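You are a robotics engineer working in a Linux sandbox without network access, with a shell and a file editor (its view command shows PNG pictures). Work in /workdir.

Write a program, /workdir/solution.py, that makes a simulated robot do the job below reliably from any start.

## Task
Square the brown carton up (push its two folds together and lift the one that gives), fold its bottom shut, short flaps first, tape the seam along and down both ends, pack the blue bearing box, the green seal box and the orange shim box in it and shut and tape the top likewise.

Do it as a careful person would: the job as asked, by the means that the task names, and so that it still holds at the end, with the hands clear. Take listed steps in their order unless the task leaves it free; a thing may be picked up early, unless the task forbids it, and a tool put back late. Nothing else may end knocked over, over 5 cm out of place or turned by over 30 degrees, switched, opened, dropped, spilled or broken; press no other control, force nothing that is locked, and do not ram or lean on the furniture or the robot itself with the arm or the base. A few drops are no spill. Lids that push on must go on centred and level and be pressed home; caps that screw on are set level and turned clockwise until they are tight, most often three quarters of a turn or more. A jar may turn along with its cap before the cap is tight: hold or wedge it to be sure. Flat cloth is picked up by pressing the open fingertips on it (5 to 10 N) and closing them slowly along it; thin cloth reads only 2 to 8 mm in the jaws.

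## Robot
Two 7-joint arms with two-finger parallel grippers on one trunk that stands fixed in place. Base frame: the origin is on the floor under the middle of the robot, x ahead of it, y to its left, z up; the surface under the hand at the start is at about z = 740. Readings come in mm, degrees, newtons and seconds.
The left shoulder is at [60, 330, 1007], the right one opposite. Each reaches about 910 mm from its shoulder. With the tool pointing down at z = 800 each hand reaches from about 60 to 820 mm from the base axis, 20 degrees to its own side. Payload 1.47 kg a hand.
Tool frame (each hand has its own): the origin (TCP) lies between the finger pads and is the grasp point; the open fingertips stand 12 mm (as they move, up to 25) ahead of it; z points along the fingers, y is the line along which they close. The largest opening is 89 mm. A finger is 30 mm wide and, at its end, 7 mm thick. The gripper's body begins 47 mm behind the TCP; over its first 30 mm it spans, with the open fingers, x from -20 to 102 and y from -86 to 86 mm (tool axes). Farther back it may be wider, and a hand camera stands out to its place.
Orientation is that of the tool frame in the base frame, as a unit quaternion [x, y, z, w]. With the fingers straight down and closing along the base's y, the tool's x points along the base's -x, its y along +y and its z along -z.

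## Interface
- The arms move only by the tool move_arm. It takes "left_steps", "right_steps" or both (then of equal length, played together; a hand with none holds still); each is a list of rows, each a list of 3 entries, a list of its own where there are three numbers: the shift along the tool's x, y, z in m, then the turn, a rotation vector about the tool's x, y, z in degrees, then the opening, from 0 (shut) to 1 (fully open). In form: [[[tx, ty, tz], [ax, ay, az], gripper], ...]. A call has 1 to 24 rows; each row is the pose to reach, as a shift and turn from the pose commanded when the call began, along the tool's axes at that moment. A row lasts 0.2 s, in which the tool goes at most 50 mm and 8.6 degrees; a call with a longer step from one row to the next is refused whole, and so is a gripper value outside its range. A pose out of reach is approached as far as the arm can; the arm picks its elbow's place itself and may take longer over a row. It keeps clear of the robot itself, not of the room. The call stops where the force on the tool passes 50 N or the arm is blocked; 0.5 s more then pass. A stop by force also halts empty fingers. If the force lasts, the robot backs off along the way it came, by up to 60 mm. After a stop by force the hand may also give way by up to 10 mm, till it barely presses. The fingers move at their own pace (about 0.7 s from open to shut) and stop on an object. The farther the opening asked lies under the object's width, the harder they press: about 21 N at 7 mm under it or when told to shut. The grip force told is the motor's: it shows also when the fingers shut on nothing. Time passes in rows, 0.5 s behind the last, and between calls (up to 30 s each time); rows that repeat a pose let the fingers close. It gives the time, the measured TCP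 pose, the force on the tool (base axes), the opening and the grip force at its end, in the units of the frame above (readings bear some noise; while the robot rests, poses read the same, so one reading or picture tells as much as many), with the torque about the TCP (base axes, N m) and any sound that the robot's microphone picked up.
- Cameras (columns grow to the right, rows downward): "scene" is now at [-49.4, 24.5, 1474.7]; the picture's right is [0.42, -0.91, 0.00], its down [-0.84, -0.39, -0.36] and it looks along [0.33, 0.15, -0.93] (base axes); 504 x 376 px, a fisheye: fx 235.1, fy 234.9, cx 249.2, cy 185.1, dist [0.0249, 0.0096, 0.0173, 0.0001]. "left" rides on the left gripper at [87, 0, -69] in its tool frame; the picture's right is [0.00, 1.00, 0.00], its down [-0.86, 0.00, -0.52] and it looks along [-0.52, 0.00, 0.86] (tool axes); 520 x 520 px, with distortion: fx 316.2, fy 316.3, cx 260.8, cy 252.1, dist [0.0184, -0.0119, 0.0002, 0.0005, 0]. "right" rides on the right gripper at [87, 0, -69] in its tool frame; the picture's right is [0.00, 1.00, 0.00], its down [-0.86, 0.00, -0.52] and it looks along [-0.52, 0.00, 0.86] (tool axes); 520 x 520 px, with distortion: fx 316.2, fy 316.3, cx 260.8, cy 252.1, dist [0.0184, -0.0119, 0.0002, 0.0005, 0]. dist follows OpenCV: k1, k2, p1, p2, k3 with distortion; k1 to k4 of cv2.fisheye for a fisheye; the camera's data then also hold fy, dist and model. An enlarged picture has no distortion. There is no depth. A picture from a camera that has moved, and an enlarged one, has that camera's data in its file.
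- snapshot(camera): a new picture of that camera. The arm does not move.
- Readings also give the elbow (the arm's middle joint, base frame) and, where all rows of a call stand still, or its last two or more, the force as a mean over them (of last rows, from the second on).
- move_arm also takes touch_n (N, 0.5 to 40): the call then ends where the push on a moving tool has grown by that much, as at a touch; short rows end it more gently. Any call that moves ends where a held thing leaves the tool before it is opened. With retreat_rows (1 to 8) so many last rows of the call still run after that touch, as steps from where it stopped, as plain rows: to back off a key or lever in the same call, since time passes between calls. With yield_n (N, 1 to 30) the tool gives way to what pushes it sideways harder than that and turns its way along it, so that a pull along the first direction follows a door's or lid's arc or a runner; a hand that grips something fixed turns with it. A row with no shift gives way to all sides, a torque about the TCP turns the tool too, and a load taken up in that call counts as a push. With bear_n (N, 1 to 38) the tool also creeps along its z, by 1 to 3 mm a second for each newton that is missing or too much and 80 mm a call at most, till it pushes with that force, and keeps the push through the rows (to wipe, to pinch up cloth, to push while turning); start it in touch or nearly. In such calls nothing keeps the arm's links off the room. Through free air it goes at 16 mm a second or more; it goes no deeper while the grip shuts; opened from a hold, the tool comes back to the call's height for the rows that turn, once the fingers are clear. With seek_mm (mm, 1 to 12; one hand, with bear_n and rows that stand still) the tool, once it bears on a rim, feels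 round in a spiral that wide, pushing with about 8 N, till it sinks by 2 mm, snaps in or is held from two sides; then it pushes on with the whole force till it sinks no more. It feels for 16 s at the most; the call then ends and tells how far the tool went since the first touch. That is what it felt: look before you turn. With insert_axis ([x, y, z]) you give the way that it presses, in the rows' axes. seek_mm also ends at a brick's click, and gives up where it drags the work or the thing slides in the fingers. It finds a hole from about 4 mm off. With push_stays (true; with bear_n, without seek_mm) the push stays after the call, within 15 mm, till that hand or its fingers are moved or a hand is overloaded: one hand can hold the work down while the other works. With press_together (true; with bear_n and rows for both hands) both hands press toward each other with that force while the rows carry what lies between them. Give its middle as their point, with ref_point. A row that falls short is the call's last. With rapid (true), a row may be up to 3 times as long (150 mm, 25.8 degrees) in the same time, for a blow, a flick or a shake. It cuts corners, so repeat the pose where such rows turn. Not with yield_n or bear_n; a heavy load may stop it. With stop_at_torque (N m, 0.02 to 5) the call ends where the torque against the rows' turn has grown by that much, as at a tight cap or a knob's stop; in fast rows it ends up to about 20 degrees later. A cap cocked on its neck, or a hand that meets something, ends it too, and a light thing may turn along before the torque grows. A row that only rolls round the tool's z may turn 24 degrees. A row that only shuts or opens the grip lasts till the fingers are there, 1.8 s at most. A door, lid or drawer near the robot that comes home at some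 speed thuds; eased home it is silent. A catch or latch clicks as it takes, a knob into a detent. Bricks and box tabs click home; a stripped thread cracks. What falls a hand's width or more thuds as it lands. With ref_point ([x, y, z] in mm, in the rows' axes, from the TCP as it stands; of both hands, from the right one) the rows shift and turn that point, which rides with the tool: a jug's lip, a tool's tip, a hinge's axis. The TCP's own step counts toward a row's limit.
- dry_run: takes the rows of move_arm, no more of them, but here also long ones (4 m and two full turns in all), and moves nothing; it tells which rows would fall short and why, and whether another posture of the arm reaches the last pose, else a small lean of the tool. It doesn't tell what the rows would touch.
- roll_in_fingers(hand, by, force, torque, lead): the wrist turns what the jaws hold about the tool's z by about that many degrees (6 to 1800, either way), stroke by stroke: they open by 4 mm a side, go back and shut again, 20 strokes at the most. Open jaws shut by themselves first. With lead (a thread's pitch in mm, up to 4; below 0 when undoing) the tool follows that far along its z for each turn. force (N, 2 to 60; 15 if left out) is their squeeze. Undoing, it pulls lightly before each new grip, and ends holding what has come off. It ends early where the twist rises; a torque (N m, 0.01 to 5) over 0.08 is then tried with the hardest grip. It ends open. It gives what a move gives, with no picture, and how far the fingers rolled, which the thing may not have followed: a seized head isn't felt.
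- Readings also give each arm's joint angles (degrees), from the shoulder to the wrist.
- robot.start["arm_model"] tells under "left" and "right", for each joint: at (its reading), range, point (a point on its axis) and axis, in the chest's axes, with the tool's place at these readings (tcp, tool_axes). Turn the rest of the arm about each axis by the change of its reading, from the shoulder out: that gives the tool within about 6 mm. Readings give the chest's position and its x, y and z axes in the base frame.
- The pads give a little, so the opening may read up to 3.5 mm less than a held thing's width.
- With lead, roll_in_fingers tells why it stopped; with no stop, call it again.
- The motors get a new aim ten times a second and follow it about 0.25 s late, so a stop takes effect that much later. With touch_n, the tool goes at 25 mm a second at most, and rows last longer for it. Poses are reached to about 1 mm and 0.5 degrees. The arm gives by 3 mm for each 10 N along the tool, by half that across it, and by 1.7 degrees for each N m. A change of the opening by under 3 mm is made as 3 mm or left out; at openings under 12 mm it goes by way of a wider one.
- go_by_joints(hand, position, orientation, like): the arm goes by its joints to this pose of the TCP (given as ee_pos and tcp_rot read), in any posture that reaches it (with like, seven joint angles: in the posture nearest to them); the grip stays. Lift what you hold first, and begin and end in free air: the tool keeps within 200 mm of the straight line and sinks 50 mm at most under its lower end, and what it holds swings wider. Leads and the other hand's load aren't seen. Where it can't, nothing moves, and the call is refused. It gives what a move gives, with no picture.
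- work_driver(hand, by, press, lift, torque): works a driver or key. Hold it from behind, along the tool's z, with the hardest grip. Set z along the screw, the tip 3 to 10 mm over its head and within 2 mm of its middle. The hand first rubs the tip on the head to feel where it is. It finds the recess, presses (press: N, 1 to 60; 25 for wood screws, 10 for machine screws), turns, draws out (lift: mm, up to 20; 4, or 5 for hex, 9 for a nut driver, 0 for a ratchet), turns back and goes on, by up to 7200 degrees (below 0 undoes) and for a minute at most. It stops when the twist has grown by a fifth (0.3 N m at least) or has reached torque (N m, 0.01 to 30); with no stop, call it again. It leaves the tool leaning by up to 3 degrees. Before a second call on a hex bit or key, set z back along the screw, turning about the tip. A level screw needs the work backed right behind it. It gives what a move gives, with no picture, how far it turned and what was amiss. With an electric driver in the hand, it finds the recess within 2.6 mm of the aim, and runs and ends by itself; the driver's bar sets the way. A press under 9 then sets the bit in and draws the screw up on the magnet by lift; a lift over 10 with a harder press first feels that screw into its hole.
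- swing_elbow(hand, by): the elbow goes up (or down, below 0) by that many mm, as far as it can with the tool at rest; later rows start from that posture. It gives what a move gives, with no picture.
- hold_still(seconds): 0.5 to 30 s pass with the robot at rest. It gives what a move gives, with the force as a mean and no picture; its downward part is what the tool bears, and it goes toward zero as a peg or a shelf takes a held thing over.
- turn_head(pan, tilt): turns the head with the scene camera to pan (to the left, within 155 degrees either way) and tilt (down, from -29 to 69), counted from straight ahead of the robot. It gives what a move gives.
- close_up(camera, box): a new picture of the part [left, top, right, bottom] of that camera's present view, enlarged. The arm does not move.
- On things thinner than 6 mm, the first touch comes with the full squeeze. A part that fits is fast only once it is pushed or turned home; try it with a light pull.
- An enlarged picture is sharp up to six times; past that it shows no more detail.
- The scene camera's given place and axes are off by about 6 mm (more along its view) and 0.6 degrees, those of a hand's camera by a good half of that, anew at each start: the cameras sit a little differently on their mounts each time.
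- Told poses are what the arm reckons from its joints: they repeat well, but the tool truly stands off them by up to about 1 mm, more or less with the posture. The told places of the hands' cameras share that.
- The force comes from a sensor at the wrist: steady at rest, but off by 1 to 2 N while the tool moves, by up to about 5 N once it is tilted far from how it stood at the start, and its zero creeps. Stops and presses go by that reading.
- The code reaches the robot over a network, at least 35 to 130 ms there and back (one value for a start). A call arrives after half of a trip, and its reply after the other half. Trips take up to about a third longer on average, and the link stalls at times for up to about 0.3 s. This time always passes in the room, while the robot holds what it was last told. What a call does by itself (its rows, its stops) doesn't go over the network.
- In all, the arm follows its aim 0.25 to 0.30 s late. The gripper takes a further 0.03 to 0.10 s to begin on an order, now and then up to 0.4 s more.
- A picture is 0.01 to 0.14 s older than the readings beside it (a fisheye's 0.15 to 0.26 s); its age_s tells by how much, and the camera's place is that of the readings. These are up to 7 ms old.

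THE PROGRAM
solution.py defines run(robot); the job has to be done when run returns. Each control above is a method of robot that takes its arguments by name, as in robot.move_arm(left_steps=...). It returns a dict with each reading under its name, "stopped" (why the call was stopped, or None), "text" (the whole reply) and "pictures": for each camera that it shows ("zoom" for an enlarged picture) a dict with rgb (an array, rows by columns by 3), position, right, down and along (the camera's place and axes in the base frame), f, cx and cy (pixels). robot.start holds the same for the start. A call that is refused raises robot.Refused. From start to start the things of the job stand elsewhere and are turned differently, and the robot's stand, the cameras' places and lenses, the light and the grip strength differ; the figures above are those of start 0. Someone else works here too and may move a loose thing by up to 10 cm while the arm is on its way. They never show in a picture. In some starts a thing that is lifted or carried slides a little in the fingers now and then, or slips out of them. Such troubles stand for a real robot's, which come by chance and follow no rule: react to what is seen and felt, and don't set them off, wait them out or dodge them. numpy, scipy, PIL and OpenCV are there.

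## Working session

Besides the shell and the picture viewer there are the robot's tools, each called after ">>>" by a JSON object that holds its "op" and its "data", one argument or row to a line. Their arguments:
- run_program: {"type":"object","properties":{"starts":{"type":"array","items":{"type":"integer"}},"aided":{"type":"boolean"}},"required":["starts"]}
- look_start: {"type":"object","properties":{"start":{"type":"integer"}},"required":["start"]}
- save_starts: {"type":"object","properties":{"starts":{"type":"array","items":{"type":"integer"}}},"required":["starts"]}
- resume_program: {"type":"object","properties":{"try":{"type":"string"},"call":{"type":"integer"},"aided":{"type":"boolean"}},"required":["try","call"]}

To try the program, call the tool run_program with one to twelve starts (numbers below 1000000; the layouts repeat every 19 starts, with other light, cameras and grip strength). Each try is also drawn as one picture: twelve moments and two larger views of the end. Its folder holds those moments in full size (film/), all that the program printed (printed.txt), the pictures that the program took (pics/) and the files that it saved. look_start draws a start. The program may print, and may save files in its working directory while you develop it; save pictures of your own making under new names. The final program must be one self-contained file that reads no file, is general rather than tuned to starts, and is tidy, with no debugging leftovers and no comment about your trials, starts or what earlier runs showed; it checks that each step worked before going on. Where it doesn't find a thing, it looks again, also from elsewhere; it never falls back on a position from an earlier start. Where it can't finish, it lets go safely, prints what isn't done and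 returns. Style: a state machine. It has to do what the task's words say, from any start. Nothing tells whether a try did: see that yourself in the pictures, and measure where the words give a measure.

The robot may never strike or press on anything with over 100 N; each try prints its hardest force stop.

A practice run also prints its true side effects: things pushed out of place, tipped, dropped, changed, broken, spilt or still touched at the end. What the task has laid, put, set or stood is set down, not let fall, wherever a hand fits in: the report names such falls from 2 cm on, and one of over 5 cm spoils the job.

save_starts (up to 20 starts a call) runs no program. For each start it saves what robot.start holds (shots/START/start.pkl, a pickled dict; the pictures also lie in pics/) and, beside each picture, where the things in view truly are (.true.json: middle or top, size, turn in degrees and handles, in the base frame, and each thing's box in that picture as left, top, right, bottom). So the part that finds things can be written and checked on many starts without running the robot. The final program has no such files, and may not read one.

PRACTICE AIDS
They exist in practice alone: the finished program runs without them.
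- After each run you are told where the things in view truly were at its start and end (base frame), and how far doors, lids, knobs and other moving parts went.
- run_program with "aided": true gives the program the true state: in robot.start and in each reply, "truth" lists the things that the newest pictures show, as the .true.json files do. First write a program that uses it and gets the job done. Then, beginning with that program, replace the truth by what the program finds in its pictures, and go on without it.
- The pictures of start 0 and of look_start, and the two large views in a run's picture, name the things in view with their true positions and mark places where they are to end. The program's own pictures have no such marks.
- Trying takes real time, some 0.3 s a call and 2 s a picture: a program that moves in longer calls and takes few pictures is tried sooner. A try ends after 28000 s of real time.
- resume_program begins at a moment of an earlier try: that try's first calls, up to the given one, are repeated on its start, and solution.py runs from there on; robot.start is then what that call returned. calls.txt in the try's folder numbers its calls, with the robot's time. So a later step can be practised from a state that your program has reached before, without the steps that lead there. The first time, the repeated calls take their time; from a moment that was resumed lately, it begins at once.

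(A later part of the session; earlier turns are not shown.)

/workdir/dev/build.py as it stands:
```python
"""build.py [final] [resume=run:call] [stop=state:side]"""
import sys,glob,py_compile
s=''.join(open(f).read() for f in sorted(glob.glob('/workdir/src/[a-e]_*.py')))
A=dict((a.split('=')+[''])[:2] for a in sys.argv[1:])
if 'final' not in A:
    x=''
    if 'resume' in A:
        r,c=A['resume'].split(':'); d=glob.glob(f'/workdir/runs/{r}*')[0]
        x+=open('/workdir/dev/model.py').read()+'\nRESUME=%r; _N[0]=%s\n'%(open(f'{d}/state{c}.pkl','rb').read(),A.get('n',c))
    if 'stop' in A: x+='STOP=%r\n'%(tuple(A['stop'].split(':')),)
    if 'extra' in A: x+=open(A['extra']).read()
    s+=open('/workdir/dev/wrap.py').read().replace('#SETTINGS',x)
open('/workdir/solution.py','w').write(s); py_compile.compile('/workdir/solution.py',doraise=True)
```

```bash
cd /workdir; cat src/b_view.py src/c_sight.py
```

```text
# ---------------------------------------------------------------- pictures

def ramp(value, low, high):
    return np.clip((value - low) / (high - low), 0, 1).astype(np.float32)


class View:
    """A picture with its camera, and its colours against the table's grey."""

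    def __init__(self, picture, slack=0.0):
        self.rgb = picture["rgb"]
        self.slack = slack      # how far a thing's size may seem off in it
        self.position = np.array(picture["position"], float)
        self.axes = np.column_stack([picture["right"], picture["down"], picture["along"]])
        self.focal = np.array([picture["f"], picture.get("fy", picture["f"])], float)
        self.centre = np.array([picture["cx"], picture["cy"]], float)
        self.fisheye = picture.get("model") == "fisheye"
        self.dist = np.array(picture.get("dist", np.zeros(5)), float)
        light = np.log(cv2.GaussianBlur(self.rgb.astype(np.float32), (0, 0), 0.8) + 10)
        tint = light[..., ::2] - light[..., 1:2]
        usable, grey = tint[::4, ::4][(light[::4, ::4, 1] > 4) & (light[::4, ::4, 1] < 5.55)], np.zeros(2)
        for radius in (0.22, 0.12, 0.07, 0.05):
            alike = usable[np.linalg.norm(usable - grey, axis=1) < radius]
            grey = np.median(alike, axis=0) if len(alike) > 100 else grey
        self.light, self.red, self.blue = light.mean(axis=2), tint[..., 0] - grey[0], tint[..., 1] - grey[1]

    def project(self, points):
        local = (points - self.position) @ self.axes
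        n = local[..., :2] / np.maximum(local[..., 2:], 10)
        r, k = np.linalg.norm(n, axis=-1, keepdims=True) + 1e-9, self.dist
        if self.fisheye:
            t = np.arctan(r)
            n = n / r * t * (1 + k[0] * t ** 2 + k[1] * t ** 4 + k[2] * t ** 6 + k[3] * t ** 8)
        else:
            r2 = np.minimum(r * r, 2.5)
            n = n * (1 + k[0] * r2 + k[1] * r2 * r2)
        return n * self.focal + self.centre

    def on_level(self, pixels, z):
        K = np.array([[self.focal[0], 0, self.centre[0]], [0, self.focal[1], self.centre[1]], [0, 0, 1]])
        undistort = cv2.fisheye.undistortPoints if self.fisheye else cv2.undistortPoints
        n = undistort(np.asarray(pixels, float).reshape(-1, 1, 2), K, self.dist)[:, 0]
        rays = np.c_[n, np.ones(len(n))] @ self.axes.T
        return self.position + rays * (z - self.position[2]) / np.minimum(rays[:, 2:], -1e-3)

    def scale(self, point):
        """Pixels to the mm at a point."""
        return self.focal[0] / max(50, (point - self.position) @ self.axes[:, 2])

    def shows(self, pixels):
        return ((pixels > 1) & (pixels < np.array(self.rgb.shape[1::-1]) - 2)).all(axis=-1)

    def mask(self, colour):
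        """From 0 to 1 for each pixel: how surely it has one of the COLOURS."""
        hues, strengths = np.degrees(np.arctan2(self.blue, self.red)), np.hypot(self.red, self.blue)
        return np.max([ramp(strengths, weak, strong) * ramp(np.abs(wrap(hues - hue)), spread + 6, spread)
                       for hue, spread, weak, strong in COLOURS[colour]], axis=0)


def sample(image, pixels):
    flat = pixels.reshape(-1, pixels.shape[-2], 2).astype(np.float32)
    return cv2.remap(image, flat, None, cv2.INTER_LINEAR, borderMode=cv2.BORDER_REPLICATE).reshape(pixels.shape[:-1])


def block(xs, ys, zs):
    return np.array([(x, y, z) for x in xs for y in ys for z in zs], float)


def disc(x, y, radius, zs):
    return np.array([(x + radius * cos(a), y + radius * sin(a), z) for a in range(0, 360, 15) for z in zs])


def posed(points, poses):
    """Points of a model, set at each of the poses (x, y, z, yaw)."""
    poses = np.asarray(poses, float)[..., None, :]
    c, s = np.cos(np.radians(poses[..., 3])), np.sin(np.radians(poses[..., 3]))
    x, y, z = points.T
    return np.stack([c * x - s * y, s * x + c * y, z + 0 * c], axis=-1) + poses[..., :3]


def outline(view, solids, pose):
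    """Model points on the rim of what convex solids cover in a picture, and the outward directions there."""
    cover = np.zeros(view.rgb.shape[:2], np.float32)
    points, normals = [], []
    for solid in solids:
        shape = view.project(posed(solid, pose))
        hull = cv2.convexHull(shape.astype(np.float32), returnPoints=False)[:, 0]
        cv2.fillConvexPoly(cover, np.round(shape[hull] * 8).astype(np.int32), 1, shift=3)
        for a, b in zip(hull, np.roll(hull, -1)):
            side = shape[b] - shape[a]
            count = min(40, round(np.linalg.norm(side) / 4))
            points += [solid[a] + (solid[b] - solid[a]) * (i + 0.5) / count for i in range(count)]
            normals += [unit([side[1], -side[0]]) for _ in range(count)]
    if not points:
        return np.zeros((0, 3)), np.zeros((0, 2))
    points, normals = np.array(points), np.array(normals)
    beyond = view.project(posed(points, pose)) + 3 * normals
    keep = view.shows(beyond) & (sample(cover, beyond) < 0.5)
    return points[keep], normals[keep]


def fit(sights, solids, pose, span, rounds=5):
    """Moves a model, within `span` of a pose (x, y, z, yaw), till its outline lies on the rim of the masks.

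    sights are pairs of a view and a mask. Returns the pose and how well it fits, from 0 to 1.
    """
    pose, span = np.array(pose, float), np.array(span, float)
    grid = np.array(np.meshgrid(*[np.linspace(-1, 1, 7) if s else [0] for s in span])).reshape(4, -1).T
    quality = 0.0
    for _ in range(rounds):
        poses = pose + grid * span
        total, count = np.zeros(len(poses)), 0
        for view, mask in sights:
            points, normals = outline(view, solids, pose)
            if len(points):
                gap = max(1.5, max(span[0] / 3, view.slack) * view.scale(pose[:3]))
                soft, pixels = cv2.GaussianBlur(mask, (0, 0), gap / 2), view.project(posed(points, poses))
                total += (sample(soft, pixels - normals * gap) - sample(soft, pixels + normals * gap)).sum(axis=1)
                count += len(points)
        if count < 8:
            return pose, 0.0
        pose, quality, span = poses[total.argmax()], total.max() / count, span / 2.2
    return pose, quality


def blobs(mask, join):
    """The convex hulls of a mask's patches, largest first; patches nearer than `join` pixels count as one."""
    solid = cv2.morphologyEx((mask > 0.5).astype(np.uint8), cv2.MORPH_CLOSE, np.ones((join, join), np.uint8))
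    contours = cv2.findContours(solid, cv2.RETR_EXTERNAL, cv2.CHAIN_APPROX_NONE)[0]
    return sorted((cv2.convexHull(c)[:, 0] for c in contours if len(c) > 8), key=cv2.contourArea, reverse=True)


# ---------------------------------------------------------------- the things

# hue, its spread, and the strengths between which a pixel comes to count
COLOURS = {"brown": [(-59, 9, 0.08, 0.26)], "red": [(-8, 14, 0.25, 0.5)],
           "blue": [(125, 22, 0.1, 0.3)], "green": [(-148, 22, 0.1, 0.3)],
           "orange": [(-35, 9, 0.15, 0.3), (-46, 8, 0.5, 0.7)], "amber": [(-42, 6, 0.12, 0.25), (-56, 11, 0.48, 0.65)]}
BOX_SIZES = {"blue": (56, 56, 36), "green": (75, 58, 20), "orange": (70, 48, 24)}
Box = namedtuple("Box", "x y yaw size")

# The carton, in axes with x along its length.  Flat, its printed side lies toward +x.
LENGTH, WIDTH, WALL, FLAP, CARD = 226.0, 156.0, 96.0, 76.0, 3.0
SHORT_HINGE_DROP = 4.0      # the short flaps hinge this much lower than the long ones
FLAT_LENGTH, FLAT_WIDTH = 370.0, WALL + 2 * FLAP
FLAT = [block((-182, 32), (-124, 124), (1, 3)), block((-32, 182), (-124, 124), (5, 9)),
        block((-182, 182), (-117, 117), (3, 7))]
SLEEVE = [block((-111, 111), (-117, 117), (2, WIDTH - 3)), block((-107, 107), (-124, 124), (1, 3)),
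          block((-107, 107), (-124, 124), (WIDTH - 5, WIDTH - 3))]
LYING = [solid + np.outer(solid[:, 2] - WIDTH / 2, (0.1, 0, 0)) for solid in SLEEVE]      # it springs back askew
ON_ITS_SIDE = [np.minimum(solid, (math.inf, WALL / 2 + 5, math.inf)) for solid in SLEEVE]      # its bottom shut

# The tape gun on its side, in axes with x toward its nose.
HUB, HANDLE_Y, HANDLE_WIDTH, HANDLE_HEIGHT, GUN_MIDDLE = (36.5, 9.4), -17.5, 21.4, 34.0, 29.0
HANDLE = block((-152, -23), (HANDLE_Y - HANDLE_WIDTH / 2, HANDLE_Y + HANDLE_WIDTH / 2), (16.5, 41.5))
RED_PARTS = [HANDLE, disc(*HUB, 36.5, [53])]
ROLL, ROLLER = disc(*HUB, 53, (5, 53)), disc(141, -52, 12, (5, 53))
WHOLE_GUN = [HANDLE, ROLL, ROLLER, np.vstack([block([68], [52], (5, 53)), block((148, 150), [-44], (5, 53))])]
# The ways in which it can lie: its roll about the nose, its pitch, and where along the handle it is then gripped.
Rest = namedtuple("Rest", "roll pitch grip")
HUB_UP, HUB_DOWN = Rest(0, 0, -42), Rest(180, 0, -128)
RESTS = [HUB_UP, HUB_DOWN, Rest(-90, 20.5, -85), Rest(-90, -30, -125), Rest(-90, -51, -130), Rest(90, 7, -70)]
Gun = namedtuple("Gun", "x y yaw rest")
FINGERS = [block((-14, 14.5), (side * 44.6, side * 51), (-8, 11)) for side in (1, -1)]


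def standing(hinge, short, long):
    """The carton with its upper hinges at a height and its upper flaps folded in by these angles."""
    z = hinge - TABLE
    solids = [block((-LENGTH / 2, LENGTH / 2), (-WIDTH / 2, WIDTH / 2), (4, z))]
    for side in (1, -1):
        solids.append(np.array([(side * (LENGTH / 2 - r * sin(short) - t), y, z - SHORT_HINGE_DROP + r * cos(short))
                                for r in (0, FLAP) for y in (-73, 73) for t in (0, CARD)]))
        solids.append(np.array([(x, side * (WIDTH / 2 - r * sin(long) - t), z + r * cos(long))
                                for r in (0, FLAP) for x in (-110, 110) for t in (0, CARD)]))
    return solids


def resting(points, rest):
    """Points of the gun's model as it lies in one of its RESTS."""
    R, middle = rotation((0, -1, 0), rest.pitch) @ rotation((1, 0, 0), rest.roll), UP * GUN_MIDDLE
    height = max(GUN_MIDDLE, -((np.vstack(WHOLE_GUN) - middle) @ R.T)[:, 2].min())
    return (points - middle) @ R.T + UP * height


def cuboid(size):
    return block((-size[0] / 2, size[0] / 2), (-size[1] / 2, size[1] / 2), (0, size[2]))


def on_table(place):
    return place.x, place.y, TABLE, place.yaw


def in_reach(point):
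    return 200 < point[0] < 880 and -680 < point[1] < 480


def patches(view, colour, height, least, most):
    """(hull, middle) of each patch of a colour on the table whose area (mm squared) lies within the bounds."""
    found = []
    for hull in blobs(view.mask(colour), max(3, round(7 * view.scale(view.on_level(view.centre, TABLE)[0])))):
        ground = view.on_level(hull, TABLE + height)
        moments = cv2.moments(ground[:, :2].astype(np.float32))
        if least < moments["m00"] < most:
            middle = np.array([moments["m10"], moments["m01"]]) / moments["m00"]
            if in_reach(middle):
                found.append((hull, middle))
    return found


def best_fit(sights, solids, starts, span):
    """(Place, quality) of the best fit from several starting places."""
    rough = max((fit(sights, solids, on_table(start), span, 2) for start in starts), key=lambda result: result[1])
    pose, quality = fit(sights, solids, rough[0], np.array(span) / 2, 5)
    return Place(pose[0], pose[1], wrap(pose[3])), quality


def find_box(view, colour, where, least=0.5):
    """The box of a colour, upright or fallen on a side, at a point for which where(point) holds; or None."""
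    a, b, c = BOX_SIZES[colour]
    best, best_quality = None, least
    for hull, middle in [patch for patch in patches(view, colour, c / 2, 0.3 * a * b, 3.5 * a * b) if where(patch[1])]:
        mask = cv2.fillConvexPoly(np.zeros(view.rgb.shape[:2], np.float32), hull, 1)
        mask = np.maximum(mask, view.mask(colour) * cv2.dilate(mask, np.ones((5, 5))))
        for size, doubt in (((a, b, c), 0.0), ((a, c, b), 0.12), ((b, c, a), 0.12)):
            if best_quality + doubt < 0.85:
                starts = [Place(*middle, yaw) for yaw in range(0, 180, 30)]
                place, quality = best_fit([(view, mask)], [cuboid(size)], starts, (14, 14, 0, 16))
                if quality - doubt > best_quality:
                    best, best_quality = Box(*place, size), quality - doubt
    return best


def find_gun(view, likely=None):
    """The tape gun, or None.  Hub up, its red parts tell its place best; else its roll has to tell how it lies."""
    def best(rest, mask, solids, anchor):
        solids, anchor = [resting(solid, rest) for solid in solids], resting(anchor.mean(axis=0), rest)
        starts = [Place(*(middle - rotation(UP, yaw)[:2] @ anchor), yaw)
                  for _, middle in patches(view, "red", anchor[2], 600, 12000)[:3] for yaw in range(0, 360, 12)]
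        starts = [start for start in starts if view.shows(view.project(posed(solids[0].mean(axis=0), on_table(start))))]
        if not starts:
            return 0.0, None
        place, quality = best_fit([(view, mask)], solids, starts, (15, 15, 0, 8))
        return quality, Gun(*place, rest)

    quality, gun = best(HUB_UP, view.mask("red"), RED_PARTS, RED_PARTS[1])
    if quality > 0.6:
        return gun
    whole, view.slack = np.maximum(view.mask("red"), view.mask("amber")), 5
    shown = {HUB_UP: [HANDLE, ROLL], HUB_DOWN: [np.minimum(HANDLE, (-45, 0, 99)), ROLL[ROLL[:, 1] > 22]]}
    fits = [(quality, gun)] + [best(rest, whole, shown.get(rest, WHOLE_GUN), HANDLE) for rest in RESTS]
    quality, gun = max(fits, key=lambda fit: fit[0] + 0.08 * bool(fit[1] and fit[1].rest == likely))
    return gun if quality > 0.4 else None


def find_flat(view):
    """The flat carton, or None.  Its print tells its ends apart."""
    area = FLAT_LENGTH * FLAT_WIDTH
    for _, middle in patches(view, "brown", 5, 0.5 * area, 2 * area)[:1]:
        starts = [Place(*middle, yaw) for yaw in range(0, 180, 15)]
        place, quality = best_fit([(view, view.mask("brown"))], FLAT, starts, (45, 45, 0, 9))
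        if quality > 0.45:
            panel = block(range(20, 160, 3), range(-30, 31, 3), [9])
            ends = [place._replace(yaw=wrap(place.yaw + turn)) for turn in (0, 180)]
            return max(ends, key=lambda end: sample(view.light, view.project(posed(panel, on_table(end)))).std())
    return None


def find_erected(view, shapes, last):
    """The carton in one of these shapes, somewhere near its last place, or None."""
    starts = [Place(last.x + x, last.y + y, last.yaw + turn)
              for x in range(-120, 121, 60) for y in range(-120, 121, 60) for turn in (-50, -25, 0, 25, 50)]
    sights = [(view, view.mask("brown"))]
    place, quality = max((best_fit(sights, solids, starts, (36, 36, 0, 14)) for solids in shapes), key=lambda f: f[1])
    return place if quality > 0.55 else None


def free_depth(view):
    """How far ahead the table's middle is free, up to the white leaflet that stands on it."""
    xs, ys = np.arange(450, 900, 5), np.arange(-260, 161, 5)
    pixels = view.project(block(xs, ys, [TABLE])).reshape(len(xs), len(ys), 2)
    light, plain = sample(view.light, pixels), sample(np.hypot(view.red, view.blue), pixels) < 0.15
    white = plain & (light > np.percentile(light[plain], 35) + 0.22)
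    rows = np.flatnonzero(cv2.erode(white.astype(np.uint8), np.ones((1, 17), np.uint8), borderValue=0).any(axis=1))
    return xs[rows[0]] if len(rows) else xs[-1]


def handle_in_jaws(view, tool):
    """(along x, along z, pitch) of the gun's handle in the tool's axes, by how wide it looks; or None."""
    mask, rows = view.mask("red")[:, 90:430], np.arange(10, 280, 5)
    widths = mask.sum(axis=1)
    if widths[rows].min() < 50:
        return None
    middle = 90 + round(np.average(np.arange(mask.shape[1]), weights=mask[rows[-1]]))
    tint = (view.red + view.blue)[330:475, middle - 15:middle + 15].mean(axis=1)    # it drops where the handle ends
    end = 334 + np.argmax(np.convolve(tint, [-1] * 4 + [0] + [1] * 4, "valid"))
    camera, down, along = np.array([view.position - tool.p, *view.axes.T[1:]]) @ tool.R
    rays = along + np.outer((np.r_[rows, end] - view.centre[1]) / view.focal[1], down)
    points = camera + rays[:-1] * (view.focal[0] * HANDLE_WIDTH / widths[rows])[:, None]
    slope, z = np.polyfit(points[:, 0], points[:, 2], 1)
    depth = (z + slope * camera[0] - camera[2]) / (rays[-1, 2] - slope * rays[-1, 0])
    return np.array([camera[0] + rays[-1, 0] * depth, z, -math.degrees(math.atan(slope))])


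def taped(view, place, top, end):
    """Whether tape, a stronger brown than the card, covers both flaps along half the seam and runs down that end."""
    tint = view.red - view.blue
    for xs, zs in ((end * np.arange(0, 106, 5), [top]), ([end * LENGTH / 2], top - np.arange(8, 36, 3))):
        strip, card = (sample(tint, view.project(posed(block(xs, ys, zs), (place.x, place.y, 0, place.yaw))))
                       for ys in ((-9, 9), (-55, 55)))
        if np.mean(strip > np.median(card) + 0.15) < 0.9:
            return False
    return True


class Eyes:
    """The three cameras, with what has been learned of how they sit."""

    def __init__(self, body):
        self.body = body
        self.mounts = {}                    # each hand camera's place in its tool's axes
        self.scene_error = np.zeros(3)
        self.wide = None

    def aim_head(self, pan, tilt):
        self.body.call("turn_head", pan=pan, tilt=tilt)
        self.wide = View(self.body.call("snapshot", camera="scene")["pictures"]["scene"])

    def scene(self, x, y):
        """An enlarged picture of the table around a point."""
        size = np.array(self.wide.rgb.shape[1::-1])
        middle = np.clip(self.wide.project(np.array([x, y, TABLE])), 86, size - 86)
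        box = [int(value + side * 85) for side in (-1, 1) for value in middle]
        view = View(self.body.call("close_up", camera="scene", box=box)["pictures"]["zoom"], slack=5)
        view.position -= self.scene_error
        return view

    def hand(self, hand, slack=0.0):
        """A hand camera's picture.  The first clear one of the open fingers tells where that camera sits."""
        view = View(self.body.call("snapshot", camera=hand)["pictures"][hand], slack)
        tool = self.body.measured(hand)
        if hand not in self.mounts and self.body.width(hand) > FULL_OPENING - 1:
            dark = ramp(view.light - np.median(view.light), -0.4, -1.1)
            fingers = [finger @ tool.R.T for finger in FINGERS]
            pose, quality = fit([(view, dark)], fingers, (*tool.p, 0), (9, 9, 9, 0), 7)
            if quality > 0.29:
                self.mounts[hand] = tool.R.T @ (view.position - pose[:3])
        if hand in self.mounts:
            view.position = tool.p + tool.R @ self.mounts[hand]
        return view
```

```bash
cd /workdir; python3 dev/build.py final; cp -r src /tmp/src_066; cp solution.py /tmp/solution_066.py; awk 'length>120' solution.py | wc -l; python3 -m pyflakes solution.py 2>&1 | head
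```

```text
0
python3.13: No module named pyflakes
```

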